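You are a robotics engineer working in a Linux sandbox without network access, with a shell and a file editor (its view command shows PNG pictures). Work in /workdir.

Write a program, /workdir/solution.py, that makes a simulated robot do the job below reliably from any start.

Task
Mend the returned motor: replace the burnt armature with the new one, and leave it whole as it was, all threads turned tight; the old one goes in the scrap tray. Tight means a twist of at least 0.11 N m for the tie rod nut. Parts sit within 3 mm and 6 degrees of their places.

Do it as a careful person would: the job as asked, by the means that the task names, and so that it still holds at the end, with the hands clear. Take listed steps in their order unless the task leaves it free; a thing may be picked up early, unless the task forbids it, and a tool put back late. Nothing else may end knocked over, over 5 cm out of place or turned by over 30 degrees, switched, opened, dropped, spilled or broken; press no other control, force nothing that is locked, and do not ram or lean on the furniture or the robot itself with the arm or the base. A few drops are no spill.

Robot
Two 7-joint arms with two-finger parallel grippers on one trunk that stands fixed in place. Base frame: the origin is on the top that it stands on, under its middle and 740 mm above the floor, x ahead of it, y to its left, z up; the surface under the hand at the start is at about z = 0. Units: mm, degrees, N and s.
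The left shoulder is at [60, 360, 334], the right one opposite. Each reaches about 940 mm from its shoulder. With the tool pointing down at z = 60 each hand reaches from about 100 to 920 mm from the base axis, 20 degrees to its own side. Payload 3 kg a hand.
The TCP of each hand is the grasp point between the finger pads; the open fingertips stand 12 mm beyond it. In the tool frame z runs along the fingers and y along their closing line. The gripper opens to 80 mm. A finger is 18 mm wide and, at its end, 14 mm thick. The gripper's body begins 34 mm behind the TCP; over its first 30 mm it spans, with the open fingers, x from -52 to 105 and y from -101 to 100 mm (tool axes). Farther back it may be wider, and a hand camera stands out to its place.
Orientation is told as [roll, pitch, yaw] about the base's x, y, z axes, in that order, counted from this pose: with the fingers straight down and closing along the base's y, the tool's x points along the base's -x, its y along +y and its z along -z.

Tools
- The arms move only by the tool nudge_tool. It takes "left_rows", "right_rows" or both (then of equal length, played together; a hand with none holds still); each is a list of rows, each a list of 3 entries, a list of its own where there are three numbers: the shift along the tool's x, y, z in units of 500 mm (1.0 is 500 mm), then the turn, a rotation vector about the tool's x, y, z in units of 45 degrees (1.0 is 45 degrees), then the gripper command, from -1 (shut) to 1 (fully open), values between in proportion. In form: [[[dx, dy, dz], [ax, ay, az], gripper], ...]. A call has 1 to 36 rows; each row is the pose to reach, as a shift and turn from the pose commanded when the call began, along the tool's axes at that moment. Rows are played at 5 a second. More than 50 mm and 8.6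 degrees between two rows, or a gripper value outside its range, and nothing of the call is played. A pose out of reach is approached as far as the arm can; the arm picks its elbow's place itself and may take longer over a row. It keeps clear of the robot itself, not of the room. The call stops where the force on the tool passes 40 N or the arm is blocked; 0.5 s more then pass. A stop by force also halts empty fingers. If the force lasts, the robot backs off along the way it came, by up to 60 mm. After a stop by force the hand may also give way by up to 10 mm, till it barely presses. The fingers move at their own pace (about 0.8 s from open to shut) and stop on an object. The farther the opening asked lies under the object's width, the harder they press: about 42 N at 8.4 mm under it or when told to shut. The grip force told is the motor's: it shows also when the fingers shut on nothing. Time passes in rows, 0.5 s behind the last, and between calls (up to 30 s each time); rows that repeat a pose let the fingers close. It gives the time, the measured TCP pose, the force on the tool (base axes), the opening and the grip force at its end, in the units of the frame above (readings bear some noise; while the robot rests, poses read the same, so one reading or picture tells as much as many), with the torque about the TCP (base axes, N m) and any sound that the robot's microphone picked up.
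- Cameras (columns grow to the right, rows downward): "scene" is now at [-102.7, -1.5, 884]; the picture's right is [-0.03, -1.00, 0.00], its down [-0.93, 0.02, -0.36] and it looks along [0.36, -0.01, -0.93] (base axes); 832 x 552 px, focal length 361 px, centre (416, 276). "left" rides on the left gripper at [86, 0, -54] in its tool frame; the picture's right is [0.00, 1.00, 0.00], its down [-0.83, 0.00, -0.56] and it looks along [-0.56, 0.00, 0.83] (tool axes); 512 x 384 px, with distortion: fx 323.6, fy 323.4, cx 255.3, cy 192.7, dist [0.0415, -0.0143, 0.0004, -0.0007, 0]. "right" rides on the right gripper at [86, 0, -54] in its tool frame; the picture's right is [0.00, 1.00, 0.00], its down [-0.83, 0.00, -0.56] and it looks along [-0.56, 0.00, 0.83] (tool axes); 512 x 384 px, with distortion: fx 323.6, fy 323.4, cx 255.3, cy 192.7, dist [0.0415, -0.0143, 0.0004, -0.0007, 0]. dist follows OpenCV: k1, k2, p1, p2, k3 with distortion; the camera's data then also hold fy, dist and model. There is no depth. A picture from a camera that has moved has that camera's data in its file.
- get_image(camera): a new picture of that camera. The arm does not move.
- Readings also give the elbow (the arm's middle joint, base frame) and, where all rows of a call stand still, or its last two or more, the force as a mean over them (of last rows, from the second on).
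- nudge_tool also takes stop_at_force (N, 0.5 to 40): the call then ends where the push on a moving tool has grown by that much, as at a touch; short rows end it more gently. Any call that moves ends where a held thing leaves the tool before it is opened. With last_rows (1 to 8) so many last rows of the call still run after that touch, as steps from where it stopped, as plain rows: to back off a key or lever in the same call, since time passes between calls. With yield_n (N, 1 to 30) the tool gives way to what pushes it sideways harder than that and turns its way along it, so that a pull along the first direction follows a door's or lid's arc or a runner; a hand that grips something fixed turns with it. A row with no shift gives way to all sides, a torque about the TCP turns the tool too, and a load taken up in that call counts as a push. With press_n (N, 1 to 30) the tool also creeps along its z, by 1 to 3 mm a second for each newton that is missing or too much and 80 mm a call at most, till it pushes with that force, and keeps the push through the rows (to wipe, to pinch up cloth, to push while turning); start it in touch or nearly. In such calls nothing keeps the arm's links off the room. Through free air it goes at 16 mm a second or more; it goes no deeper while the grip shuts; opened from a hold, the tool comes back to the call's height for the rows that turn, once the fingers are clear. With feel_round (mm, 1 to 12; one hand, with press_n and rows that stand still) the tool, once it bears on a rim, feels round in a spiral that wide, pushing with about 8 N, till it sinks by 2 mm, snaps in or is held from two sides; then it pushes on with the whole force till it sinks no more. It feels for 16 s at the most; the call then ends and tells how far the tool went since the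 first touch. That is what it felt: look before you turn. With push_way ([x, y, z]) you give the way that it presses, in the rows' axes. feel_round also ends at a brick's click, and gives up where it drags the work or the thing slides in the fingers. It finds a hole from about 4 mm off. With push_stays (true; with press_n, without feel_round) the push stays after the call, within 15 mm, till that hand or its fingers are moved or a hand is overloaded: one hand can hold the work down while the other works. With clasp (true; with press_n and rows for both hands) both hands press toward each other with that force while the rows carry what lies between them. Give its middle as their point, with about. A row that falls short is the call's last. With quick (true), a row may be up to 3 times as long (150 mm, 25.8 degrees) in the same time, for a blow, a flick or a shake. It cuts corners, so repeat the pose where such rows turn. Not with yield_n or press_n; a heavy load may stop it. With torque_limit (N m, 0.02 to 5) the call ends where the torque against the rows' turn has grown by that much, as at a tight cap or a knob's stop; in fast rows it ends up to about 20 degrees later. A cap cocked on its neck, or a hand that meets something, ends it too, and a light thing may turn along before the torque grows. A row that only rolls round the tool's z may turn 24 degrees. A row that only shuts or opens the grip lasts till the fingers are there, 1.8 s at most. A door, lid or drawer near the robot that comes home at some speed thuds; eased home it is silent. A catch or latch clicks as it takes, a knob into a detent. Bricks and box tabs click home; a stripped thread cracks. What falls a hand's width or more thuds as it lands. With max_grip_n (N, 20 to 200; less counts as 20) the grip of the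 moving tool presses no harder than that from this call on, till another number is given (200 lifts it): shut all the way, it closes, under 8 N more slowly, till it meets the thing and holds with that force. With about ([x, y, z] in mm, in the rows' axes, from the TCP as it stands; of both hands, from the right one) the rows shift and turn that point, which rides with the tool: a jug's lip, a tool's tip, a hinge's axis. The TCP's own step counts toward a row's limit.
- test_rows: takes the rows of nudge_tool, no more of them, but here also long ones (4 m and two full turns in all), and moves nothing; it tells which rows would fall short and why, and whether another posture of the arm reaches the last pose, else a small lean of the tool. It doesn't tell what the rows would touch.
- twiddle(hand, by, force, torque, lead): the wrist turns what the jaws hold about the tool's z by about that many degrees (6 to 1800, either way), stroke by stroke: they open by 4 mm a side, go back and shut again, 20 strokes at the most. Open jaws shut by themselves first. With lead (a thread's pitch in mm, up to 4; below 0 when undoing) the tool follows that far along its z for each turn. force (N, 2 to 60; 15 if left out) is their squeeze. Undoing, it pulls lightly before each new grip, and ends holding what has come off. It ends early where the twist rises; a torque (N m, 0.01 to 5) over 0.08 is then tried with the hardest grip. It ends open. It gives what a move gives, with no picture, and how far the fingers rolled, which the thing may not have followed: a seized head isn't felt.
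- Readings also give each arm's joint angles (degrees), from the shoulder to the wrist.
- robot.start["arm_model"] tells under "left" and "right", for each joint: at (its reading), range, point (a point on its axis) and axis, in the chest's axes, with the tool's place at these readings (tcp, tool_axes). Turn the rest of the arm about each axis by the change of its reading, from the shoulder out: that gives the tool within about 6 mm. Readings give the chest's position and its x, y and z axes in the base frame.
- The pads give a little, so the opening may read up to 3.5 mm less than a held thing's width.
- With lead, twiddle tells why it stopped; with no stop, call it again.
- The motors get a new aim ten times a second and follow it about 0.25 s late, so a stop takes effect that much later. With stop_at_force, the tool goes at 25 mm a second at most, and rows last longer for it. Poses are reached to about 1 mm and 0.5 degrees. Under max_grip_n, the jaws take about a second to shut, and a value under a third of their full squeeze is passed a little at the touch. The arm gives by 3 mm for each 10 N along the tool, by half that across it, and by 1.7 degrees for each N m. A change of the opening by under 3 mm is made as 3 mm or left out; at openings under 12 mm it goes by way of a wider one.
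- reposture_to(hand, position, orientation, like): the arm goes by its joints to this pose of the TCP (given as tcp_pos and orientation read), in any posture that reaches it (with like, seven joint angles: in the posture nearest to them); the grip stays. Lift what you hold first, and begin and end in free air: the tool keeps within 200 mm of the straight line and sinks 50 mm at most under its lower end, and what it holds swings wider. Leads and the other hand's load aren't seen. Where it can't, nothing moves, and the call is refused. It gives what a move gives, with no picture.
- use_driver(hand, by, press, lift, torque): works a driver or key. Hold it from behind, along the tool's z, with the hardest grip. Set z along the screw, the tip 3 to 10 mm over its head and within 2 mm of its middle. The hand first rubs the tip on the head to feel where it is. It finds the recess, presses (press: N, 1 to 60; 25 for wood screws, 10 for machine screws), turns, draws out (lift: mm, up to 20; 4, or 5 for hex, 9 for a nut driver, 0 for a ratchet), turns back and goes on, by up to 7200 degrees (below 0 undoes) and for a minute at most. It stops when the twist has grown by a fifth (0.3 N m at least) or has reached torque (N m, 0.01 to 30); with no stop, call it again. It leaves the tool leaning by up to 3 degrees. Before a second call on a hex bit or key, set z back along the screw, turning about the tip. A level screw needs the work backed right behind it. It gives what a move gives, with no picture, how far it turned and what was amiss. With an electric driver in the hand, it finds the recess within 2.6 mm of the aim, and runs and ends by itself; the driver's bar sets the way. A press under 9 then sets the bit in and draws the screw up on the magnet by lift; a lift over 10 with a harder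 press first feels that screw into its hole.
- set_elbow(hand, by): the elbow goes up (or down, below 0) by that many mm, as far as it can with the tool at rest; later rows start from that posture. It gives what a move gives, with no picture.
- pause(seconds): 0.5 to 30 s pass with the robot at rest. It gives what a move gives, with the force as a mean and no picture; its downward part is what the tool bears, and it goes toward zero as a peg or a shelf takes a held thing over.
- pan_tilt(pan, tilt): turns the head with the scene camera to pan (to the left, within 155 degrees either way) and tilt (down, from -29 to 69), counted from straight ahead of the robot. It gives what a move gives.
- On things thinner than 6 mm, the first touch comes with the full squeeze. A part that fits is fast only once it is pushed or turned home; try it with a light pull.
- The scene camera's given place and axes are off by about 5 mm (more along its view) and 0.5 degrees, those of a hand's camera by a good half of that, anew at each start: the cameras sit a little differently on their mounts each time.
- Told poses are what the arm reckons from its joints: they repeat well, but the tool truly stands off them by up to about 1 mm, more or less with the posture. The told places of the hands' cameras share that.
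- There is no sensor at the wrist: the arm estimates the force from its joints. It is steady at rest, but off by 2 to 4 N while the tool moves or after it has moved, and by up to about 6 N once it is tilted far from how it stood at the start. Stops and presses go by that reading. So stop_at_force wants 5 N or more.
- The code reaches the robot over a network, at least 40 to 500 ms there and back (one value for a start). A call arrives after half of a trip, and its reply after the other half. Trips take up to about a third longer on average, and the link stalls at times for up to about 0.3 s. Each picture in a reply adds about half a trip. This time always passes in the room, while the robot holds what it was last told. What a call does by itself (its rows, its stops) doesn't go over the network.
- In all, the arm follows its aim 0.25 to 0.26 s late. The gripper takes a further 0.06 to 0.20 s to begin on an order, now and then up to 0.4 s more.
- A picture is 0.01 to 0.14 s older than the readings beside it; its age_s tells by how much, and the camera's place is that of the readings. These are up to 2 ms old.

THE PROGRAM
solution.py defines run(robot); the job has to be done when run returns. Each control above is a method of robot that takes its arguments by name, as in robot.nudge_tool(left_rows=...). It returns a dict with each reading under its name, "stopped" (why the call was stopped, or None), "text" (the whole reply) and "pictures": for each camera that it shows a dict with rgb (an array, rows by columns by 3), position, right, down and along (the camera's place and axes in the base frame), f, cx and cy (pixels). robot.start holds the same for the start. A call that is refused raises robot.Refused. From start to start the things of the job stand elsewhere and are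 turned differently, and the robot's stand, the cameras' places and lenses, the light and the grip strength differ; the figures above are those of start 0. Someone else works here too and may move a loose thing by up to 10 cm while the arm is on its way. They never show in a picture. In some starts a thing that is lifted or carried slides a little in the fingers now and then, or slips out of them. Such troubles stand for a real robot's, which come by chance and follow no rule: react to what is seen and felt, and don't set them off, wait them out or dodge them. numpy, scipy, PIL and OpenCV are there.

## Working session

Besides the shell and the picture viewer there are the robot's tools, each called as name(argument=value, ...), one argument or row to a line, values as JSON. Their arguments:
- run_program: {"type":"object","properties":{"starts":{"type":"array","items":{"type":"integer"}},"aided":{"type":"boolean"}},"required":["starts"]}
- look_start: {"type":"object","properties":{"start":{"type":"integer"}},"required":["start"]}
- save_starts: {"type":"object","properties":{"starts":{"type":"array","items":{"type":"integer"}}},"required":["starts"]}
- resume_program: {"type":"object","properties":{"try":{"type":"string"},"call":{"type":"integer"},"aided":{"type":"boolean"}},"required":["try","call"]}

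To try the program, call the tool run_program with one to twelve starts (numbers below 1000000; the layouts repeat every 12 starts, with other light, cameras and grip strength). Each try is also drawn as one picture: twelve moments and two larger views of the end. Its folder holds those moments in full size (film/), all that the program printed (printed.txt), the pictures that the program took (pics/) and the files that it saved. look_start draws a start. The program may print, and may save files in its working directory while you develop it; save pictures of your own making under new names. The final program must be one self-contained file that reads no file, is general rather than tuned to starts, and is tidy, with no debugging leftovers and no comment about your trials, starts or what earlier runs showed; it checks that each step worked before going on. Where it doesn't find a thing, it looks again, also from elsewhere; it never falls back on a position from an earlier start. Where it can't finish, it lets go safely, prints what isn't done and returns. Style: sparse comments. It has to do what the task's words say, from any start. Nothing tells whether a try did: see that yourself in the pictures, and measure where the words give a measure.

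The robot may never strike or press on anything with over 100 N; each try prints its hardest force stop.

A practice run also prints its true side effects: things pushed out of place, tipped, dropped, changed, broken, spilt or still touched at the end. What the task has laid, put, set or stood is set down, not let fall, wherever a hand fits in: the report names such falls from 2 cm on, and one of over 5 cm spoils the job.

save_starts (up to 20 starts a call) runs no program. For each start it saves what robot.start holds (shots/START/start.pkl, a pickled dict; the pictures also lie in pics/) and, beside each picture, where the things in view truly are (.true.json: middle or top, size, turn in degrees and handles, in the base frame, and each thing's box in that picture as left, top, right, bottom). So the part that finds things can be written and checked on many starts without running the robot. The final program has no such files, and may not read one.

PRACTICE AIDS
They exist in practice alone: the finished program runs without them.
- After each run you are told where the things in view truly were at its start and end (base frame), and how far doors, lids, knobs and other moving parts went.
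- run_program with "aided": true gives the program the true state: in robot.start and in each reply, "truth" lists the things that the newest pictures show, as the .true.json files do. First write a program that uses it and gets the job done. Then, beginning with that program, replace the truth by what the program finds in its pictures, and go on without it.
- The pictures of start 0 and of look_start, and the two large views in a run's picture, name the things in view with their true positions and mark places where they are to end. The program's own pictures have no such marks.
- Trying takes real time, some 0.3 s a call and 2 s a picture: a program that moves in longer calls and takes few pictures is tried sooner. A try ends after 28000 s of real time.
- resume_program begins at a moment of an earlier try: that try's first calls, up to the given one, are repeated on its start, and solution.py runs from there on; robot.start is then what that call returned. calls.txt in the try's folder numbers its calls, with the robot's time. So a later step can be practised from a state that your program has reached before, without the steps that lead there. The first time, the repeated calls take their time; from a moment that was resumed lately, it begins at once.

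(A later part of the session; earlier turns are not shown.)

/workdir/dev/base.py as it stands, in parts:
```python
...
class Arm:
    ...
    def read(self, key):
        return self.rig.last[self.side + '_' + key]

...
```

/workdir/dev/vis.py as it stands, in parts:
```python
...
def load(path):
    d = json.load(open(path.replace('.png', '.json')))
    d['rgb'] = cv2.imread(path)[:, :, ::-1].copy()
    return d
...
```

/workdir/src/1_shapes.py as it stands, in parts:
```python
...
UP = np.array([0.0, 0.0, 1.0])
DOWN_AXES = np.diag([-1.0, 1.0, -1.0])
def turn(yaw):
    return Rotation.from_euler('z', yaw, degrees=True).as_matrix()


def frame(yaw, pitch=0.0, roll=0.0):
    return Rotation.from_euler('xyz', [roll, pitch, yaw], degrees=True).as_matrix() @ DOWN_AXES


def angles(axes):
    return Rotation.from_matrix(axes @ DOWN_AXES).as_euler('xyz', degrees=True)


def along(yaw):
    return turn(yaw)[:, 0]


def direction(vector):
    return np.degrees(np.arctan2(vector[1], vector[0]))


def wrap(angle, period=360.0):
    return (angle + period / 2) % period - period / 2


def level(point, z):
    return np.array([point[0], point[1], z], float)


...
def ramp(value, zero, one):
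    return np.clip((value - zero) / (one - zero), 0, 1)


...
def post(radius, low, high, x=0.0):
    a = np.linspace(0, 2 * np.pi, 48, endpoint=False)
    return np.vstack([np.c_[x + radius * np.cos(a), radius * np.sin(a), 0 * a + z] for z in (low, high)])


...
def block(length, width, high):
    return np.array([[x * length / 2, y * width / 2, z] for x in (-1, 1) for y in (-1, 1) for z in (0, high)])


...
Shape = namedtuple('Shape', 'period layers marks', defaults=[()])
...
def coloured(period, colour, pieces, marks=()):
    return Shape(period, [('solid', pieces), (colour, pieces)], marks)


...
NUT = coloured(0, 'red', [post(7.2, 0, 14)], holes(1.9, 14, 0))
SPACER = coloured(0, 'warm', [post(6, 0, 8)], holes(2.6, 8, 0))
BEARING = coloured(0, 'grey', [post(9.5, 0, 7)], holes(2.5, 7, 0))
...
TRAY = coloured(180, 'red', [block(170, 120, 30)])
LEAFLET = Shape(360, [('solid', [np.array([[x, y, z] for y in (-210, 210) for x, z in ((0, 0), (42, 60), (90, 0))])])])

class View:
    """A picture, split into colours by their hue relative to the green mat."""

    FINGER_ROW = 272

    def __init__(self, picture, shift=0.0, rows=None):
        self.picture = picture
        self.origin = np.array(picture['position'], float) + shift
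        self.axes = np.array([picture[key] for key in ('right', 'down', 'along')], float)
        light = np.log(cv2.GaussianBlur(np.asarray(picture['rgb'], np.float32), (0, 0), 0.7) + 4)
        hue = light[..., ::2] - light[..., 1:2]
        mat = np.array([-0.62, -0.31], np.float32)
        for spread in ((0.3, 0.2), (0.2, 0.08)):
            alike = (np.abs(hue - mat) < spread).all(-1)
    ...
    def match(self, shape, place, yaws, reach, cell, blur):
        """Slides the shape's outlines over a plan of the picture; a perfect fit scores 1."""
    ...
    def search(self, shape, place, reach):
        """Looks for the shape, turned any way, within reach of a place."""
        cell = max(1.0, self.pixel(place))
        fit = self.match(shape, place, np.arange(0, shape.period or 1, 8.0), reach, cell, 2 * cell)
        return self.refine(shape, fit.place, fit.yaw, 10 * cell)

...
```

View /tmp/s.png

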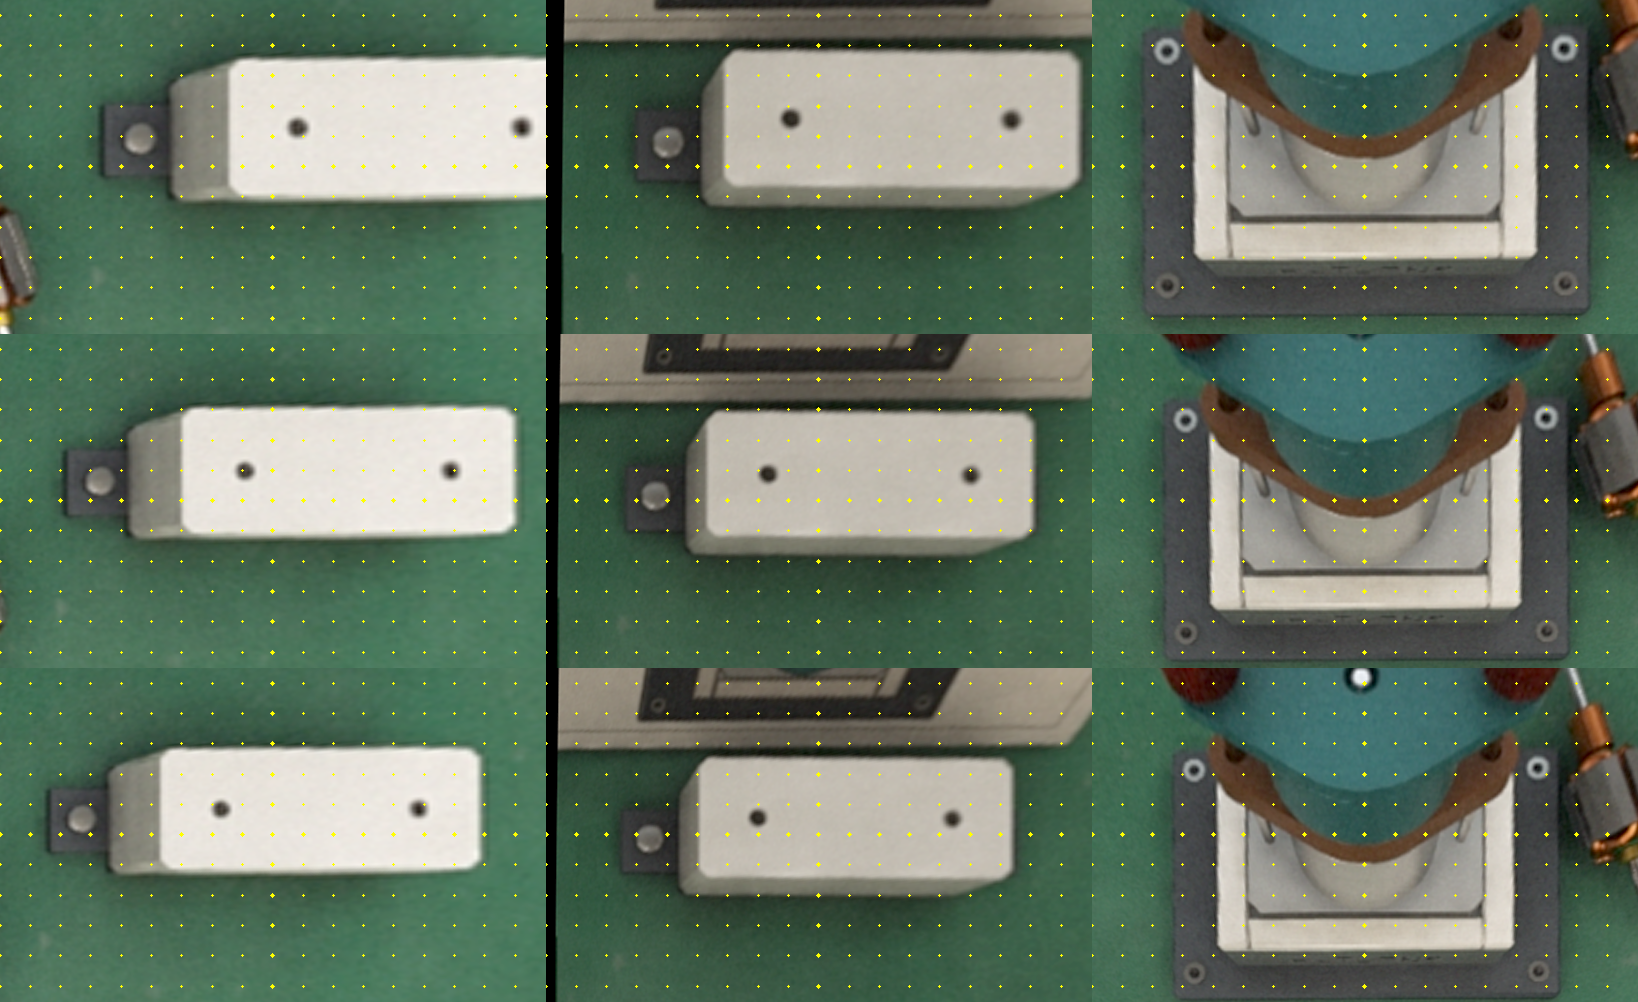

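```bash
cd /workdir; python - <<'E'
s=open('src/1_shapes.py').read()
s=s.replace("""    return Rotation.from_euler('xyz', [roll, pitch, yaw], degrees=True).as_matrix() @ DOWN_AXES


def angles(axes):
    return Rotation.from_matrix(axes @ DOWN_AXES).as_euler('xyz', degrees=True)
""","""    \"\"\"Tool axes: fingers down, then pitched about their closing line, rolled and turned.\"\"\"
    return Rotation.from_euler('ZXY', [yaw, roll, pitch], degrees=True).as_matrix() @ DOWN_AXES
""")
s=s.replace("TRAY = ","STAND = coloured(180, 'grey', [block(104, 40, 35), block(148, 22, 4)])\nTRAY = ")
s=s.replace("SPACER = coloured(0, 'warm',","SPACER = coloured(0, 'brass',")
s=s.replace("""                       grey=""","""                       brass=ramp(r, 0.2, 0.5) * ramp(b, -0.25, -0.6),
                       grey=""")
s=s.replace('''    FINGER_ROW = 272

''','')
open('src/1_shapes.py','w').write(s)
E
cat > src/2_arm.py <<'E'


class Mishap(Exception):
    """A step went wrong; another go at it may succeed."""


class Slipped(Mishap):
    """The held thing left the fingers."""


def hand_points(opening):
    """Points on the fingers, body and camera of a hand, in the tool frame."""
    fingers = [[x, side * (opening / 2 + share * width), z]
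               for z, width in ((12, 14), (0, 14), (-12, 24), (-24, 38)) for x in (-9, 9)
               for side in (-1, 1) for share in (0, 0.5, 1)]
    body = [[x, y, z] for x in np.linspace(-50, 50, 6) for y in np.linspace(-101, 101, 11) for z in (-35, -100)
            if z == -35 or abs(x) == 50 or abs(y) == 101]
    camera = [[x, y, z] for x in (78, 105) for y in (-25, 0, 25) for z in (-40, -80)]
    return np.array(fingers + body + camera, float)


class Arm:
    """Moves one hand to poses in the base frame, keeping track of the pose last commanded."""

    def __init__(self, rig, name, side):
        self.rig, self.name, self.side = rig, name, side
        self.base = np.array([60.0, 360.0 * side, 0.0])
        self.grip = self.gap / 40 - 1
        self.hang = 0.0
        self.camera_shift = np.zeros(3)
        self.resync()

    def reading(self, key):
        return np.array(self.rig.readings[f'{self.name}_{key}'], float)

    @property
    def place(self):
        return self.reading('tcp_pos')

    @property
    def axes(self):
        return Rotation.from_euler('xyz', self.reading('orientation'), degrees=True).as_matrix() @ DOWN_AXES

    @property
    def gap(self):
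        return float(self.reading('finger_gap'))

    def twist(self, place, yaw):
        """The wrist's angle off the middle of its range, for a hand that points down."""
        out = np.asarray(place) - self.base
        return wrap(yaw - np.degrees(np.arctan2(out[..., 1], out[..., 0])) + 45 * self.side)

    def resync(self, mm=0.4, degrees=0.2):
        self.aim, self.aim_axes = self.place, self.axes
        self.doubt = np.diag([mm ** 2] * 3 + [np.radians(degrees) ** 2] * 3)

    def track(self, place, axes, free):
        """Filters the commanded pose, which is never told, from the readings after free moves."""
        carry = np.eye(6)
        carry[:3, 3:] = np.cross(place - self.aim, np.eye(3))
        self.doubt = carry @ self.doubt @ carry.T + np.diag([1e-3] * 3 + [1e-8] * 3)
        far = np.linalg.norm(place - self.aim) > 8 or np.trace(axes.T @ self.aim_axes) < 2.99
        self.aim, self.aim_axes = place, axes
        if free and far:
            miss = np.r_[self.place - place, Rotation.from_matrix(self.axes @ axes.T).as_rotvec()]
            if np.linalg.norm(miss[:3]) > 5 or np.linalg.norm(miss[3:]) > 0.04:
                self.resync()
                raise Mishap(f'the {self.name} hand fell short of its aim')
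            gain = self.doubt @ np.linalg.inv(self.doubt + np.diag([0.3] * 3 + [np.radians(0.3) ** 2] * 3))
            change = gain @ miss
            self.doubt -= gain @ self.doubt
            self.aim, self.aim_axes = place + change[:3], Rotation.from_rotvec(change[3:]).as_matrix() @ axes

    def path(self, place, axes, step, start=None):
        """Poses along a straight line; the hand turns the way that its wrist allows."""
        origin, origin_axes = start or (self.aim, self.aim_axes)
        first, last = (Rotation.from_matrix(a @ DOWN_AXES).as_euler('ZXY', degrees=True) for a in (origin_axes, axes))
        change = wrap(last - first)
        if abs(change[0]) > 10:
            swing = wrap(direction(place - self.base) - direction(origin - self.base))
            change[0] = self.twist(place, last[0]) - self.twist(origin, first[0]) + swing
        count = int(max(np.linalg.norm(place - origin) / step, abs(change).sum() / 8)) + 1
        shares = np.arange(1, count + 1)[:, None] / count
        return [(p, frame(yaw, pitch, roll))
                for p, (yaw, roll, pitch) in zip(origin + shares * (place - origin), first + shares * change)]

    def rows(self, poses):
        back = self.aim_axes.T
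        return {f'{self.name}_rows': [
            [(back @ (place - self.aim) / 500).tolist(),
             (Rotation.from_matrix(back @ axes).as_rotvec(degrees=True) / 45).tolist(), self.grip]
            for place, axes in poses]}

    def play(self, poses, free=True, **options):
        """Tells whether a touch that was asked for ended the move."""
        for i in range(0, len(poses), 36):
            batch = poses[i:i + 36]
            reply = self.rig.call('nudge_tool', **self.rows(batch), **options)
            stopped = reply['stopped']
            if stopped and 'left the tool' in stopped:
                raise Slipped(f'it slipped out of the {self.name} hand')
            if stopped and options:
                return True
            if stopped:
                raise Mishap(f'the {self.name} hand met something')
            if 'out of reach' in reply['text']:
                self.resync()
            self.track(*batch[-1], free)
        return False

    def move(self, place, axes=None, step=35.0, free=True):
        self.play(self.path(np.array(place, float), self.aim_axes if axes is None else axes, step), free)

    def rise(self, z, step=20.0):
        if z > self.aim[2]:
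            self.move(level(self.aim, z), step=step)

    def feel(self, place, force=7.0, step=2.0):
        """Creeps toward a place and tells whether something stopped the hand."""
        return self.play(self.path(np.array(place, float), self.aim_axes, step), False, stop_at_force=force)

    def settle(self, place, axes, point):
        """Brings a point of the tool to a place, coming down anew until the joints' stiction is made up for."""
        aim = place - axes @ point
        for _ in range(6):
            self.play(self.path(aim + 6 * UP, axes, 10) + self.path(aim, axes, 2, (aim + 6 * UP, axes)), False)
            miss = place - self.place - self.axes @ point
            if np.hypot(*miss[:2]) < 0.25:
                break
            aim = aim + 0.8 * miss

    def jaws(self, opening):
        self.grip = float(np.clip(opening / 40 - 1, -1, 1))
        self.rig.call('nudge_tool', **self.rows([(self.aim, self.aim_axes)]))

    def close_on(self, width, slack=2.5):
        self.jaws(0)
        if not width - 1 - slack < self.gap < width + slack:
            raise Mishap(f'the {self.name} hand closed to {self.gap:.0f} mm on a thing of {width:.0f} mm')

    def look(self):
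        picture = self.rig.call('get_image', camera=self.name)['pictures'][self.name]
        return View(picture, self.axes @ self.camera_shift, rows=272)


class Rig:
    def __init__(self, robot):
        self.robot, self.readings = robot, dict(robot.start)
        self.left, self.right = Arm(self, 'left', 1), Arm(self, 'right', -1)

    def call(self, control, **arguments):
        try:
            reply = getattr(self.robot, control)(**arguments)
        except self.robot.Refused as refusal:
            raise Mishap(f'{control} was refused: {refusal}') from None
        self.readings.update(reply)
        if reply.get('stopped') or control == 'twiddle':
            self.left.resync()
            self.right.resync()
        return reply
E
cat > src/3_bench.py <<'E'


def box_distance(*beyond):
    """Signed distance to a box, from how far a point lies beyond each pair of its faces."""
    return np.sqrt(sum(np.maximum(b, 0) ** 2 for b in beyond)) + np.minimum(np.maximum.reduce(beyond), 0)


class Bench:
    """Where the things stand, and how much room they leave."""

    # Each thing's bulk, as boxes of length, width and height.
    BULK = {'motor': [(146, 98, 6), (98, 70, 36), (76, 46, 130)], 'stand': [(104, 40, 36), (148, 22, 7)],
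            'tray': [(172, 122, 30)], 'armature': [(112, 8, 19), (72, 14, 22), (36, 30, 30)],
            'shield': [(74, 45, 27)], 'ring': [(74, 44, 12)], 'bearing': [(19, 19, 7)], 'spacer': [(12, 12, 8)],
            'first nut': [(15, 15, 14)], 'second nut': [(15, 15, 14)]}
    UNKNOWN = [(40, 40, 40)]

    def __init__(self):
        self.things = {}

    def room(self, points, without=()):
        """The least distance from the points (last axis but one) to anything on the bench."""
        x, y, z = np.moveaxis(np.float32(points), -1, 0)
        from_bases = np.hypot(x - 60, abs(y) - 360)
        gaps = np.minimum.reduce([np.hypot(x, y) - 55, from_bases - 85, 600 - x,
                                  box_distance(from_bases - 120, 240 - z, z - 430)])
        for name, fit in self.things.items():
            if name in without:
                continue
            c, s, _ = map(float, along(fit.yaw))
            dx, dy = x - float(fit.place[0]), y - float(fit.place[1])
            u, v = c * dx + s * dy, abs(c * dy - s * dx)
            if name == 'leaflet':
                gaps = np.minimum(gaps, box_distance(np.maximum(0.57 * z - 0.82 * u, z - 270), -u, v - 215) - 5)
            else:
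                for length, width, height in self.BULK.get(name, self.UNKNOWN):
                    gaps = np.minimum(gaps, box_distance(abs(u) - length / 2, v - width / 2, z - height))
        return gaps.min(-1)

    def hand_room(self, places, axes, opening, without=()):
        return self.room(np.asarray(places)[..., None, :] + hand_points(opening) @ axes.T, without)

    def spin_height(self, place, least):
        """The lowest height at which a hand can turn all the way round over a place."""
        heights = np.arange(least, 400.0, 15.0)
        column = np.array([level(place, z) for z in heights])
        room = np.minimum.reduce([self.hand_room(column, frame(yaw), 60) for yaw in range(0, 360, 30)])
        return heights[np.argmax(np.minimum(room, 15))]

    def travel(self, arm, place, axes):
        """Goes up, across and down, crossing as low as is clear for the hand and what hangs from it."""
        points = np.vstack([hand_points(arm.gap), post(38, arm.hang, arm.hang)[:48:4] if arm.hang else np.zeros(3)])
        crossings = []
        for z in np.arange(max(place[2], min(arm.aim[2], 150)), max(place[2], 400) + 1, 25):
            start = level(arm.aim, max(z, arm.aim[2]))
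            poses = arm.path(level(place, z), axes, 35, (start, arm.aim_axes))
            room = self.room(np.array([p + points @ a.T for p, a in poses])).min()
            crossings.append((min(room, 25), -z, start, poses))
            if room >= 25:
                break
        _, _, start, poses = max(crossings, key=lambda crossing: crossing[:2])
        if start[2] > arm.aim[2] + 1:
            poses = arm.path(start, arm.aim_axes, 25) + poses
        if poses[-1][0][2] > place[2] + 1:
            poses += arm.path(np.array(place, float), axes, 25, poses[-1])
        arm.play(poses)
E
cat > /tmp/p1.py <<'E'
import sys,glob,json,time; sys.path.insert(0,'dev')
from vis import load
for f in ('1_shapes','2_arm','3_bench'): exec(open(f'src/{f}.py').read())
np.set_printoptions(suppress=True,precision=1,linewidth=200)
out={}
for d in sorted(glob.glob('runs/017_start*')):
    s=int(d[-2:])%12; T=json.load(open('dev/layouts.json'))[str(s)]
    m=level(T['motor housing']['centre'],0)
    fs=sorted(glob.glob(d+'/pics/*left.png'))[1:]; v=View(load(fs[0]),rows=272); sc=View(load(d+'/pics/007_scene.png'))
    f=v.search(STAND,m,260); g=sc.search(STAND,m,260); print(s,'%.2f'%f.score,f.place-m,round(f.yaw),'| scene %.2f'%g.score,g.place-m)
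    ar=T['new armature']; y=ar['yaw']+180-(90 if s in(10,11) else 0); t=T['scrap tray']; l=T['returned motor leaflet']
    out[s]=dict(motor=[m.tolist(),-90],stand=[f.place.tolist(),f.yaw],armature=[(level(ar['centre'],0)-5*along(y)).tolist(),y],tray=[level(t.get('centre') or t['top'],0).tolist(),t['yaw']],leaflet=[(level(l['centre'],0)-96.5*along(l['yaw']+90)).tolist(),l['yaw']+90])
json.dump(out,open('dev/things.json','w'))
E
python /tmp/p1.py
```

```text
0 0.74 [  57.2 -200.3    0. ] 89 | scene 0.63 [  73.4 -207.7    0. ]
1 0.93 [  60.3 -212.7    0. ] 89 | scene 0.73 [  61.8 -214.4    0. ]
2 0.87 [  60.6 -204.8    0. ] 90 | scene 0.76 [  75.8 -208.     0. ]
3 0.94 [  63.3 -212.1    0. ] 90 | scene 0.50 [-163.8  138.2    0. ]
4 0.94 [  57.  -212.7    0. ] 90 | scene 0.76 [  61. -212.    0.]
5 0.95 [  58.2 -213.5    0. ] 90 | scene 0.69 [  59.9 -214.     0. ]
6 0.80 [  59.9 -212.6    0. ] 90 | scene 0.71 [  63.9 -209.1    0. ]
7 0.95 [  60.5 -208.5    0. ] 90 | scene 0.95 [  59.9 -198.7    0. ]
8 0.88 [  63.7 -205.8    0. ] 90 | scene 0.72 [  61.2 -211.2    0. ]
9 0.79 [  61.8 -213.3    0. ] 90 | scene 0.69 [  60.3 -188.4    0. ]
10 0.88 [  59.1 -214.5    0. ] 89 | scene 0.77 [  67.7 -207.5    0. ]
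11 0.93 [  55.9 -207.1    0. ] 90 | scene 0.96 [  59.2 -216.     0. ]
```

```bash
cd /workdir; python - <<'E'
s=open('src/2_arm.py').read()
s=s.replace('''    def resync(self, mm''','''    def ease(self, places, yaw, axes):
        """How far a pose keeps from the limits of the arm's comfortable range."""
        wrist = places - 210 * axes[:, 2] - self.base
        reach = np.hypot(wrist[..., 0], wrist[..., 1])
        return np.minimum.reduce([reach - 290, 780 - reach, 135 - abs(self.twist(places, yaw))])

    def reaches(self, place, axes):
        poses = self.path(level(place, max(self.aim[2], 200)), axes, 35)[::-4][::-1] + [(place, axes)]
        return f'{self.name} hand would fall short' not in self.rig.call('test_rows', **self.rows(poses))

    def resync(self, mm''')
open('src/2_arm.py','w').write(s)
s=open('src/3_bench.py').read()
s=s.replace('''    def spin_height(''','''    def merit(self, arm, grasp, places, yaw, without=()):
        """Rates a grasp of a thing that lies at these places; below 0 it is too tight or too awkward."""
        tool, axes = grasp.pose(places, yaw)
        ease = arm.ease(tool, yaw + grasp.yaw, axes)
        room = self.hand_room(tool, axes, grasp.opening, without)
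        return np.minimum(room, 20) + np.minimum(ease, 15) / 3 - 5 - grasp.cost

    def best_grasp(self, arm, grasps, name):
        fit = self.things[name]
        merits = np.array([self.merit(arm, grasp, fit.place, fit.yaw, [name]) for grasp in grasps])
        for i in np.argsort(-merits, kind='stable')[:8]:
            if merits[i] > -15 and arm.reaches(*grasps[i].pose(fit.place, fit.yaw)):
                return grasps[i]
        raise Mishap(f'the hand has no room to take the {name}')

    def free_spots(self, name, uses, keep_clear=None):
        """Places and turns for a thing, the best first, at which each (arm, grasp) of uses can handle it."""
        grid = np.array([[x, y, 0] for x in range(110, 420, 12) for y in range(-280, 280, 12)], float)
        length, width, height = np.max(self.BULK[name], 0)
        outline = np.array([[x * length / 2, y * width / 2, 1] for x in (-1, 0, 1) for y in (-1, 0, 1)])
        spin = self.room(grid[:, None] + post(115, 190, 190)[:48:2]) - 5
        near = np.hypot(*(grid - self.things['motor'].place)[:, :2].T) / 50
        if keep_clear is not None:
            low = keep_clear[keep_clear[:, 2] < height + 10]
            spin = np.minimum(spin, np.linalg.norm((grid[:, None] - low)[..., :2], axis=-1).min(1) - length / 2)
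        yaws, scores = range(0, 360, 30), []
        for yaw in yaws:
            around = self.room(grid[:, None] + outline @ turn(yaw).T, [name]) - 15
            merits = [self.merit(arm, grasp, grid, yaw, [name]) for arm, grasp in uses]
            scores.append(np.minimum.reduce(merits + [around, spin]) - near)
        return [Fit(scores[k][i], grid[i], yaws[k])
                for k, i in zip(*np.unravel_index(np.argsort(-np.array(scores), None)[:400], np.shape(scores)))]

    def spin_height(''')
s=s.replace('''class Bench:''','''class Grasp(namedtuple('Grasp', 'site width opening yaw pitch roll cost', defaults=[0.0] * 4)):
    """A way to hold a thing; the TCP's site and the hand's yaw are counted in the thing's own frame."""

    def pose(self, place, yaw):
        return place + turn(yaw) @ self.site, frame(yaw + self.yaw, self.pitch, self.roll)


def armature_grasps():
    """Ways to pick a lying armature out of a tight place; the skew ones straighten it as the jaws shut."""
    grasps = []
    for site, width, most_skew, cost in ((0, 30, 20, 0), (29, 12.5, 40, 4), (-35, 5, 40, 9), (46, 5, 40, 11)):
        for skew in range(-most_skew, most_skew + 1, 10):
            opening = width + 14 + 0.45 * abs(skew)
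            for yaw in (skew, skew + 180):
                for pitch, roll in ((0, 0), (0, -12), (0, 12), (-15, 0), (15, 0)):
                    height = 17.5 + abs(roll) / 60 * (opening / 2 + 14) * 0.8 + abs(pitch) / 10
                    grasps.append(Grasp(np.array([site, 0, height]), width, opening, yaw, pitch, roll,
                                        cost + abs(skew) / 8 + abs(roll) / 3 + abs(pitch) / 6))
    return grasps


class Bench:''')
open('src/3_bench.py','w').write(s)
E
cat > /tmp/p2.py <<'E'
import sys,glob,json,time,pickle; sys.path.insert(0,'dev')
for f in ('1_shapes','2_arm','3_bench'): exec(open(f'src/{f}.py').read())
np.set_printoptions(suppress=True,precision=1,linewidth=200)
class Rb: start=pickle.load(open('shots/1/start.pkl','rb'))
rig=Rig(Rb); L,R=rig.left,rig.right
Arm.reaches=lambda *a:True
SIDE=Grasp(CORE_RADIUS*UP-2*frame(180,25)[:,2],30,46,180,25)
ims=[]
for s,T in json.load(open('dev/things.json')).items():
    b=Bench(); b.things={n:Fit(1,np.array(p),y) for n,(p,y) in T.items()}; t0=time.time()
    a=b.things['armature']; d=b.merit(R,SIDE,a.place,a.yaw,['armature'])
    print(s,'direct %.0f'%d,end=' ')
    if d<8:
        g=b.best_grasp(L,armature_grasps(),'armature'); print('merit %.0f room %.0f'%(b.merit(L,g,a.place,a.yaw,['armature']),b.hand_room(*g.pose(a.place,a.yaw),g.opening,['armature'])),g.site,g[1:],end=' ')
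        f=b.free_spots('armature',[(L,g._replace(cost=0)),(R,SIDE)])[0]; print('->',round(f.score),f.place,f.yaw,end=''); b.things['armature']=f
    print()
    a=b.things['armature']; p,ax=SIDE.pose(a.place,a.yaw); keep=p+hand_points(46)@ax.T
    for n,w,h in (('first nut',15,15),('second nut',15,15),('shield',45,22),('bearing',19,13),('spacer',12,14),('ring',44,16)):
        f=b.free_spots(n,[(L,Grasp(h*UP,w,w+16))],keep)[0]; b.things[n]=f; print('   ',n,round(f.score),f.place[:2],f.yaw,end=';')
    print('\n    after: side %.0f'%b.merit(R,SIDE,a.place,a.yaw,['armature']),[round(float(b.merit(L,Grasp(h*UP,w,w+16),b.things[n].place,b.things[n].yaw,[n]))) for n,w,h in (('first nut',15,15),('second nut',15,15),('shield',45,22),('bearing',19,13),('spacer',12,14),('ring',44,16))],'%.1fs'%(time.time()-t0))
    X,Y=np.meshgrid(np.arange(520,-20,-2.),np.arange(450,-450,-2.),indexing='ij')
    im=sum((b.room(np.stack([X,Y,0*X+z],-1)[...,None,:])<0)*60 for z in (2,10,25,100)).astype(np.uint8); im=np.dstack([im]*3)
    for q in keep[keep[:,2]<60]: cv2.circle(im,(int((450-q[1])/2),int((520-q[0])/2)),1,(0,0,255),-1)
    ims.append(cv2.copyMakeBorder(im,2,2,2,2,0,value=(0,255,0)))
cv2.imwrite('/tmp/s.png',np.vstack([np.hstack(ims[i:i+3]) for i in range(0,12,3)]))
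E
python /tmp/p2.py
```

```text
0 direct -72 merit 18 room 19 [ 0.   0.  17.5] (30, 48.5, 190, 0, 0, 1.25) -> 8 [ 146. -160.    0.] 270
    first nut 11 [ 206. -172.] 180;    second nut 9 [194. 116.] 270;    shield 0 [230. 164.] 0;    bearing 4 [ 206. -124.] 120;    spacer 2 [ 218. -220.] 0;    ring -7 [134. 128.] 330;
    after: side 14 [8, -18, 4, 6, 12, 0] 1.8s
1 direct -2 merit 12 room 14 [ 0.  0. 19.] (30, 44.0, 180, 15, 0, 2.5) -> 17 [302. -16.   0.] 180
    first nut 17 [206.  20.] 300;    second nut 16 [266.  44.] 300;    shield 16 [ 338. -232.] 0;    bearing 14 [374.  92.] 330;    spacer 15 [182.  68.] 270;    ring 13 [398. 164.] 330;
    after: side 20 [20, 20, 19, 17, 19, 20] 1.8s
2 direct -2 merit 7 room 16 [29.   0.  17.5] (12.5, 44.5, 40, 0, 0, 9.0) -> 17 [290. -16.   0.] 180
    first nut 17 [194.  20.] 300;    second nut 16 [254.  44.] 300;    shield 13 [338. 152.] 330;    bearing 13 [302.  68.] 210;    spacer 13 [ 314. -100.] 210;    ring 12 [ 338. -232.] 0;
    after: side 20 [20, 15, 20, 18, 15, 15] 1.8s
3 direct -33 merit 1 room 13 [29.   0.  22.9] (12.5, 40.0, 150, 0, 12, 11.75) -> 13 [362. 164.   0.] 240
    first nut 18 [206. -28.] 270;    second nut 17 [314. -64.] 0;    shield 12 [ 326. -232.] 0;    bearing 15 [278. -16.] 270;    spacer 15 [338.  32.] 330;    ring 10 [350. 272.] 60;
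    after: side 15 [20, 20, 19, 18, 20, 19] 1.8s
4 direct -74 merit 5 room 16 [29.  0. 19.] (12.5, 40.0, 30, 15, 0, 10.25) -> 13 [410. 164.   0.] 0
    first nut 18 [206. -28.] 270;    second nut 16 [254.  20.] 300;    shield 7 [182.  32.] 0;    bearing 11 [410. 260.] 240;    spacer 14 [302.  56.] 300;    ring -3 [ 110. -148.] 0;
    after: side 20 [20, 1, 11, 20, 18, 17] 1.8s
5 direct 1 merit 11 room 12 [ 0.   0.  17.5] (30, 48.5, 10, 0, 0, 1.25) -> 17 [314. -16.   0.] 180
    first nut 17 [ 314. -112.] 180;    second nut 16 [362. -88.] 0;    shield 15 [ 338. -232.] 0;    bearing 14 [290. 116.] 180;    spacer 15 [278.  44.] 150;    ring 13 [350. 164.] 330;
    after: side 15 [19, 20, 19, 16, 19, 20] 1.8s
6 direct -30 merit 5 room 14 [ 0.  0. 24.] (30, 53.0, 160, 0, 12, 6.5) -> 16 [290.  20.   0.] 180
    first nut 18 [206. -28.] 270;    second nut 17 [326. -64.] 0;    shield 16 [ 338. -232.] 0;    bearing 14 [326. 152.] 0;    spacer 14 [266.  92.] 330;    ring 12 [350. 248.] 300;
    after: side 20 [20, 20, 19, 20, 19, 20] 1.7s
7 direct -22 merit -8 room 4 [29.  0. 19.] (12.5, 44.5, 140, -15, 0, 11.5) -> 9 [ 158. -148.    0.] 180
    first nut 12 [ 314. -268.] 300;    second nut 12 [302. -28.] 0;    shield -3 [254. 176.] 30;    bearing 9 [182. -88.] 300;    spacer 9 [ 326. -136.] 0;    ring -7 [ 374. -280.] 0;
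    after: side 9 [-3, 14, 1, 12, 13, 1] 1.9s
8 direct -33 merit 8 room 14 [29.   0.  17.5] (12.5, 31.0, 170, 0, 0, 5.25) -> 14 [410. 104.   0.] 210
    first nut 18 [206. -28.] 270;    second nut 17 [254.   8.] 270;    shield 16 [326.  20.] 300;    bearing 14 [194.  44.] 240;    spacer 12 [374. 236.] 30;    ring 2 [410. 188.] 30;
    after: side 12 [20, 7, 20, 18, 10, 10] 1.9s
9 direct -54 merit 6 room 14 [ 0.   0.  17.5] (30, 53.0, 20, 0, 0, 2.5) -> 12 [350. 224.   0.] 270
    first nut 18 [206. -28.] 270;    second nut 17 [254.   8.] 270;    shield 12 [ 326. -232.] 0;    bearing 14 [290.  56.] 0;    spacer 14 [314. -64.] 0;    ring -3 [278. -28.] 240;
    after: side 20 [10, -9, 19, 10, 5, 0] 1.9s
10 direct -28 merit 5 room 12 [29.   0.  17.5] (12.5, 35.5, -20, 0, 0, 6.5) -> 14 [362. 104.   0.] 210
    first nut 18 [206. -28.] 270;    second nut 17 [314. -52.] 0;    shield 11 [410. 260.] 30;    bearing 14 [302.   8.] 330;    spacer 14 [362.  32.] 300;    ring 2 [338. 188.] 270;
    after: side 11 [20, 18, 20, 18, 19, 9] 1.9s
11 direct 20 
    first nut 18 [314. -40.] 180;    second nut 17 [302.  44.] 240;    shield 16 [290. 128.] 330;    bearing 17 [362.  -4.] 0;    spacer 16 [362.  56.] 0;    ring 15 [ 362. -220.] 0;
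    after: side 15 [20, 20, 20, 20, 20, 20] 1.4s
```

View /tmp/s.png

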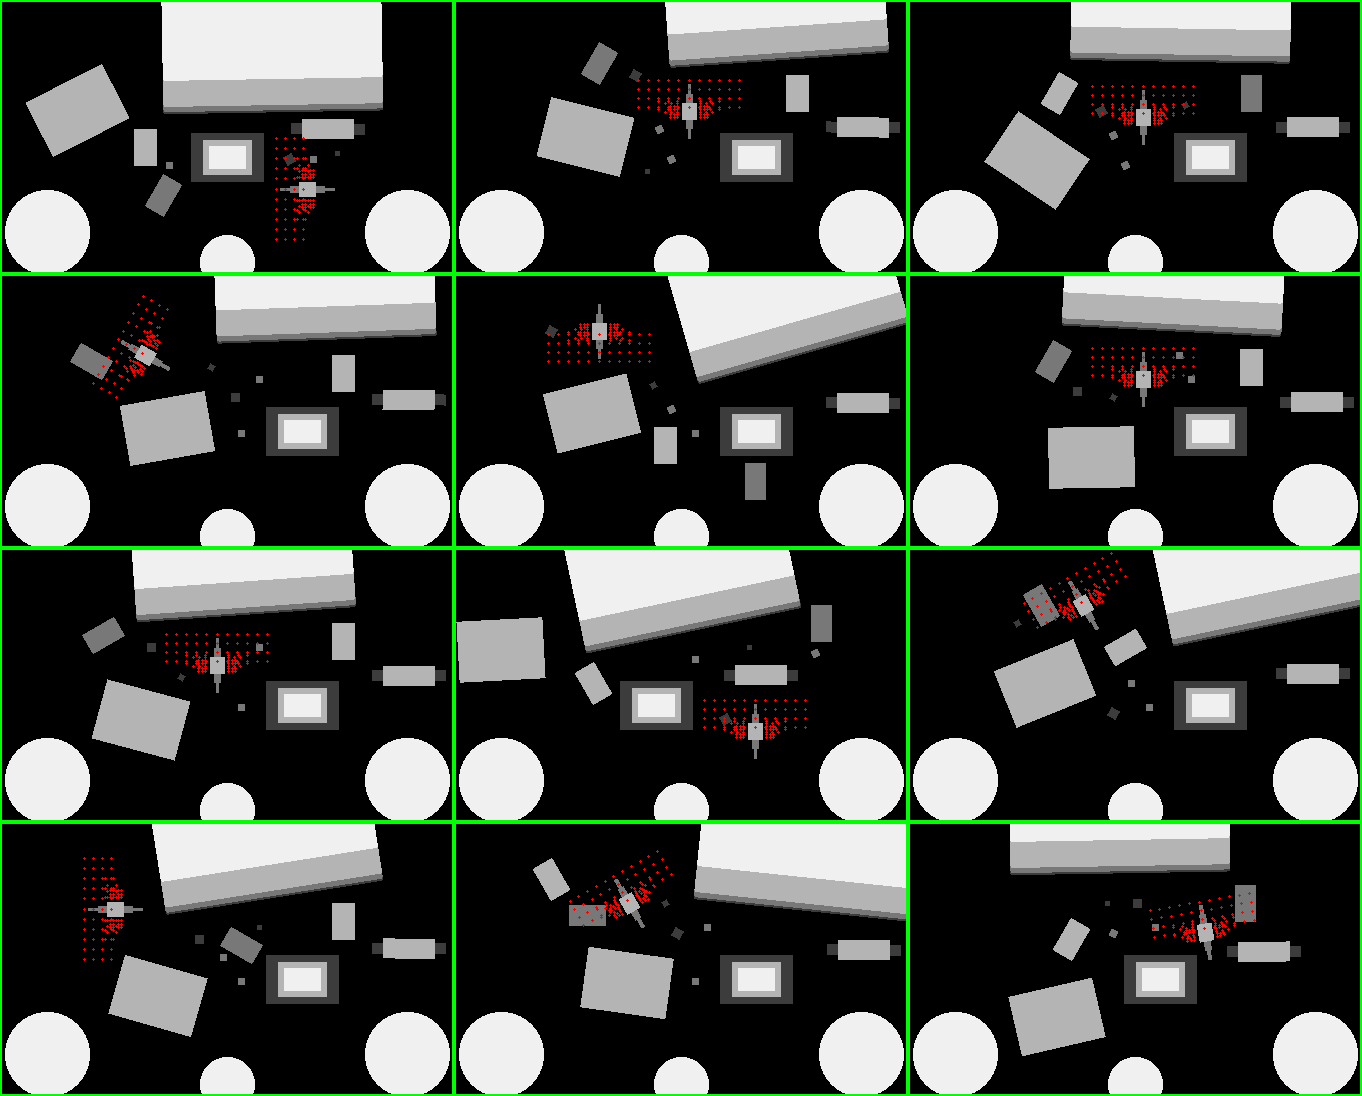

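```bash
cd /workdir; python - <<'E'
s=open('src/3_bench.py').read()
a=s.index("def armature_grasps"); b=s.index("class Bench")
s=s[:a]+'''def armature_grasps():
    """Ways to pick a lying armature out of a tight place; the skew ones straighten it as the jaws shut."""
    grasps = []
    sites = ((0, 30, 20, 0.6, 0), (31, 12.5, 20, 0.7, 4), (-36, 5, 40, 0.85, 8), (47, 5, 30, 0.75, 11))
    for site, width, most_skew, widening, cost in sites:
        for skew in range(-most_skew, most_skew + 1, 10):
            opening = width + 14 + widening * abs(skew)
            for yaw in (skew, skew + 180):
                for pitch, roll in ((0, 0), (0, -12), (0, 12), (-15, 0), (15, 0)):
                    height = 17.5 + abs(roll) / 75 * (opening / 2 + 14) + abs(pitch) / 10
                    grasps.append(Grasp(np.array([site, 0, height]), width, opening, yaw, pitch, roll,
                                        cost + abs(skew) / 8 + abs(roll) / 3 + abs(pitch) / 6))
    return grasps


'''+s[b:]
s=s.replace("range(110, 420, 12) for y in range(-280, 280, 12)","range(100, 470, 12) for y in range(-290, 320, 12)")
s=s.replace("for x in (-1, 0, 1) for y in (-1, 0, 1)])\n        spin","for x in np.linspace(-1, 1, 7) for y in (-1, 0, 1)])\n        spin")
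s=s.replace("""'tray': [(172, 122, 30)], 'armature': [(112, 8, 19), (72, 14, 22), (36, 30, 30)],""","""'tray': [(172, 122, 30)], 'left bin': [(170, 160, 70)], 'right bin': [(170, 160, 70)],
            'armature': [(112, 8, 19), (72, 14, 22), (36, 30, 30)],""")
open('src/3_bench.py','w').write(s)
s=open('src/1_shapes.py').read()
s=s.replace("LEAFLET = ","BIN = Shape(180, [('solid', [block(160, 140, 70)])])\nLEAFLET = ")
open('src/1_shapes.py','w').write(s)
E
sed -i "s/t0=time.time()$/t0=time.time(); m=b.things['motor'].place; b.things['left bin']=Fit(1,m+[335,520,0],0); b.things['right bin']=Fit(1,m+[335,-520,0],0)/" /tmp/p2.py; python /tmp/p2.py | grep -v after
cat > /tmp/p3.py <<'E'
import sys,glob,json,time; sys.path.insert(0,'dev')
from vis import load
for f in ('1_shapes','2_arm','3_bench'): exec(open(f'src/{f}.py').read())
np.set_printoptions(suppress=True,precision=0,linewidth=200)
for d in sorted(glob.glob('runs/017_start*')):
    s=int(d[-2:])%12; T=json.load(open('dev/things.json'))[str(s)]; m=np.array(T['motor'][0]); sc=View(load(d+'/pics/007_scene.png'))
    print(s,[('%.2f'%f.score,f.place-m,round(f.yaw)) for f in (sc.match(BIN,np.array([540.,y,0]),[0.],220,4,8) for y in (480,-580))])
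# own clearance of the armature grasps
own=[(-45,-21,2.5),(-21,-17,4),(-17,-12.5,12),(-12.5,12.5,15),(12.5,17.5,12),(17.5,35.5,6.3),(35.5,55.7,2.5)]
for g in armature_grasps():
    if g.pitch==0 and g.roll==0 and 0<=g.yaw<90:
        P=np.array([[x,s*g.opening/2,0] for x in np.linspace(-9,9,7) for s in (-1,1)])@turn(g.yaw).T+g.site
        print(g.site[0],g.yaw,g.opening,round(min(box_distance(abs(P[:,0]-(a+b)/2)-(b-a)/2,abs(P[:,1])-r).min() for a,b,r in own),1),end=' | ')
E
python /tmp/p3.py
```

```text
0 direct -72 merit 18 room 19 [ 0.   0.  17.5] (30, 50.0, 190, 0, 0, 1.25) -> 9 [ 136. -158.    0.] 270
    first nut 13 [436. 274.] 210;    second nut 11 [ 208. -158.] 180;    shield 6 [220. 142.] 300;    bearing 5 [ 208. -206.] 180;    spacer 4 [460. 310.] 60;    ring -6 [124. 130.] 330;
1 direct -2 merit 12 room 14 [ 0.  0. 19.] (30, 44.0, 180, 15, 0, 2.5) -> 17 [304. -26.   0.] 180
    first nut 17 [196. -14.] 300;    second nut 16 [244.  22.] 270;    shield 14 [ 328. -230.] 0;    bearing 14 [364.  94.] 330;    spacer 15 [196.  46.] 300;    ring 13 [388. 166.] 0;
2 direct -2 merit 7 room 16 [-36.    0.   17.5] (5, 27.5, 190, 0, 0, 9.25) -> 17 [292. -26.   0.] 180
    first nut 17 [196.  10.] 300;    second nut 16 [256.  34.] 270;    shield 14 [340. 142.] 0;    bearing 13 [304.  58.] 210;    spacer 14 [ 352. -230.] 0;    ring 11 [376. 250.] 0;
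3 direct -33 merit -1 room 9 [31.  0. 23.] (12.5, 40.5, 160, 0, 12, 10.5) -> 13 [376. 154.   0.] 210
    first nut 18 [208. -26.] 270;    second nut 17 [280. -38.] 240;    shield 14 [ 328. -230.] 0;    bearing 16 [340. -62.] 0;    spacer 16 [328.  10.] 330;    ring 12 [352. 250.] 240;
4 direct -74 merit 6 room 15 [31.  0. 19.] (12.5, 40.5, 20, 15, 0, 9.0) -> 13 [412. 154.   0.] 0
    first nut 18 [208. -26.] 270;    second nut 16 [256.  22.] 300;    shield 10 [388. 310.] 0;    bearing 14 [196.  34.] 300;    spacer 13 [304.  58.] 300;    ring 1 [ 100. -146.] 0;
5 direct 1 merit 11 room 12 [ 0.   0.  17.5] (30, 50.0, 10, 0, 0, 1.25) -> 17 [316. -26.   0.] 180
    first nut 16 [ 352. -230.] 0;    second nut 16 [268.  46.] 180;    shield 14 [292. 118.] 180;    bearing 14 [ 316. -122.] 180;    spacer 16 [196. -38.] 270;    ring 12 [328. 214.] 30;
6 direct -30 merit 7 room 15 [ 0.   0.  24.2] (30, 56.0, 160, 0, 12, 6.5) -> 16 [280.  22.   0.] 180
    first nut 18 [208. -26.] 270;    second nut 17 [316. -62.] 0;    shield 14 [ 340. -242.] 0;    bearing 13 [328. 154.] 0;    spacer 14 [ 304. -146.] 180;    ring 11 [364. 298.] 30;
7 direct -22 merit -11 room 5 [47.  0. 19.] (5, 34.0, -20, 15, 0, 16.0) -> 15 [ 160. -122.    0.] 180
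    first nut 12 [ 268. -278.] 270;    second nut 12 [ 328. -290.] 300;    shield -1 [256. 178.] 30;    bearing 10 [304. -26.] 0;    spacer 8 [ 328. -146.] 0;    ring -2 [ 196. -194.] 300;
8 direct -33 merit 10 room 16 [31.   0.  17.5] (12.5, 33.5, 170, 0, 0, 5.25) -> 14 [424.  94.   0.] 210
    first nut 18 [208. -26.] 270;    second nut 17 [256.  10.] 240;    shield 13 [328.  22.] 300;    bearing 15 [196.  34.] 240;    spacer 12 [376. 166.] 0;    ring 11 [388. 238.] 0;
9 direct -54 merit 6 room 14 [ 0.   0.  17.5] (30, 56.0, 20, 0, 0, 2.5) -> 12 [340. 238.   0.] 240
    first nut 18 [208. -26.] 270;    second nut 16 [256.  22.] 180;    shield 14 [ 328. -230.] 0;    bearing 13 [292.  70.] 0;    spacer 13 [304. -62.] 0;    ring 1 [ 100. -146.] 0;
10 direct -28 merit 7 room 14 [31.   0.  17.5] (12.5, 40.5, -20, 0, 0, 6.5) -> 14 [364.  94.   0.] 180
    first nut 18 [208. -26.] 270;    second nut 17 [316. -38.] 0;    shield 12 [340. 214.] 270;    bearing 14 [316.  22.] 300;    spacer 13 [460. 118.] 30;    ring 9 [448. 214.] 60;
11 direct 20 
    first nut 18 [316. -50.] 180;    second nut 17 [304.  34.] 210;    shield 16 [292. 118.] 150;    bearing 17 [364.  -2.] 0;    spacer 16 [364.  58.] 0;    ring 15 [ 364. -230.] 0;
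0 [('0.55', array([341., 528.,   0.]), 0), ('0.47', array([ 349., -520.,    0.]), 0)]
1 [('0.56', array([332., 514.,   0.]), 0), ('0.46', array([ 330., -523.,    0.]), 0)]
2 [('0.61', array([346., 534.,   0.]), 0), ('0.46', array([ 346., -515.,    0.]), 0)]
3 [('0.57', array([347., 521.,   0.]), 0), ('0.46', array([ 342., -523.,    0.]), 0)]
4 [('0.49', array([325., 521.,   0.]), 0), ('0.45', array([ 332., -518.,    0.]), 0)]
5 [('0.49', array([335., 513.,   0.]), 0), ('0.45', array([ 328., -523.,    0.]), 0)]
6 [('0.55', array([329., 524.,   0.]), 0), ('0.47', array([ 337., -514.,    0.]), 0)]
7 [('0.51', array([326., 527.,   0.]), 0), ('0.46', array([ 330., -509.,    0.]), 0)]
8 [('0.52', array([328., 517.,   0.]), 0), ('0.44', array([ 330., -515.,    0.]), 0)]
9 [('0.56', array([338., 525.,   0.]), 0), ('0.45', array([ 332., -518.,    0.]), 0)]
10 [('0.50', array([334., 519.,   0.]), 0), ('0.37', array([ 336., -514.,    0.]), 0)]
11 [('0.51', array([330., 516.,   0.]), 0), ('0.47', array([ 331., -527.,    0.]), 0)]
0.0 0 44.0 7.0 | 0.0 10 50.0 8.1 | 0.0 20 56.0 9.6 | 31.0 0 26.5 4.7 | 31.0 10 33.5 3.4 | 31.0 20 40.5 3.3 | -36.0 0 19.0 7.0 | -36.0 10 27.5 7.7 | -36.0 20 36.0 4.8 | -36.0 30 44.5 2.8 | -36.0 40 53.0 -0.4 | 47.0 0 19.0 4.1 | 47.0 10 26.5 5.2 | 47.0 20 34.0 6.6 | 47.0 30 41.5 7.2 | 
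```

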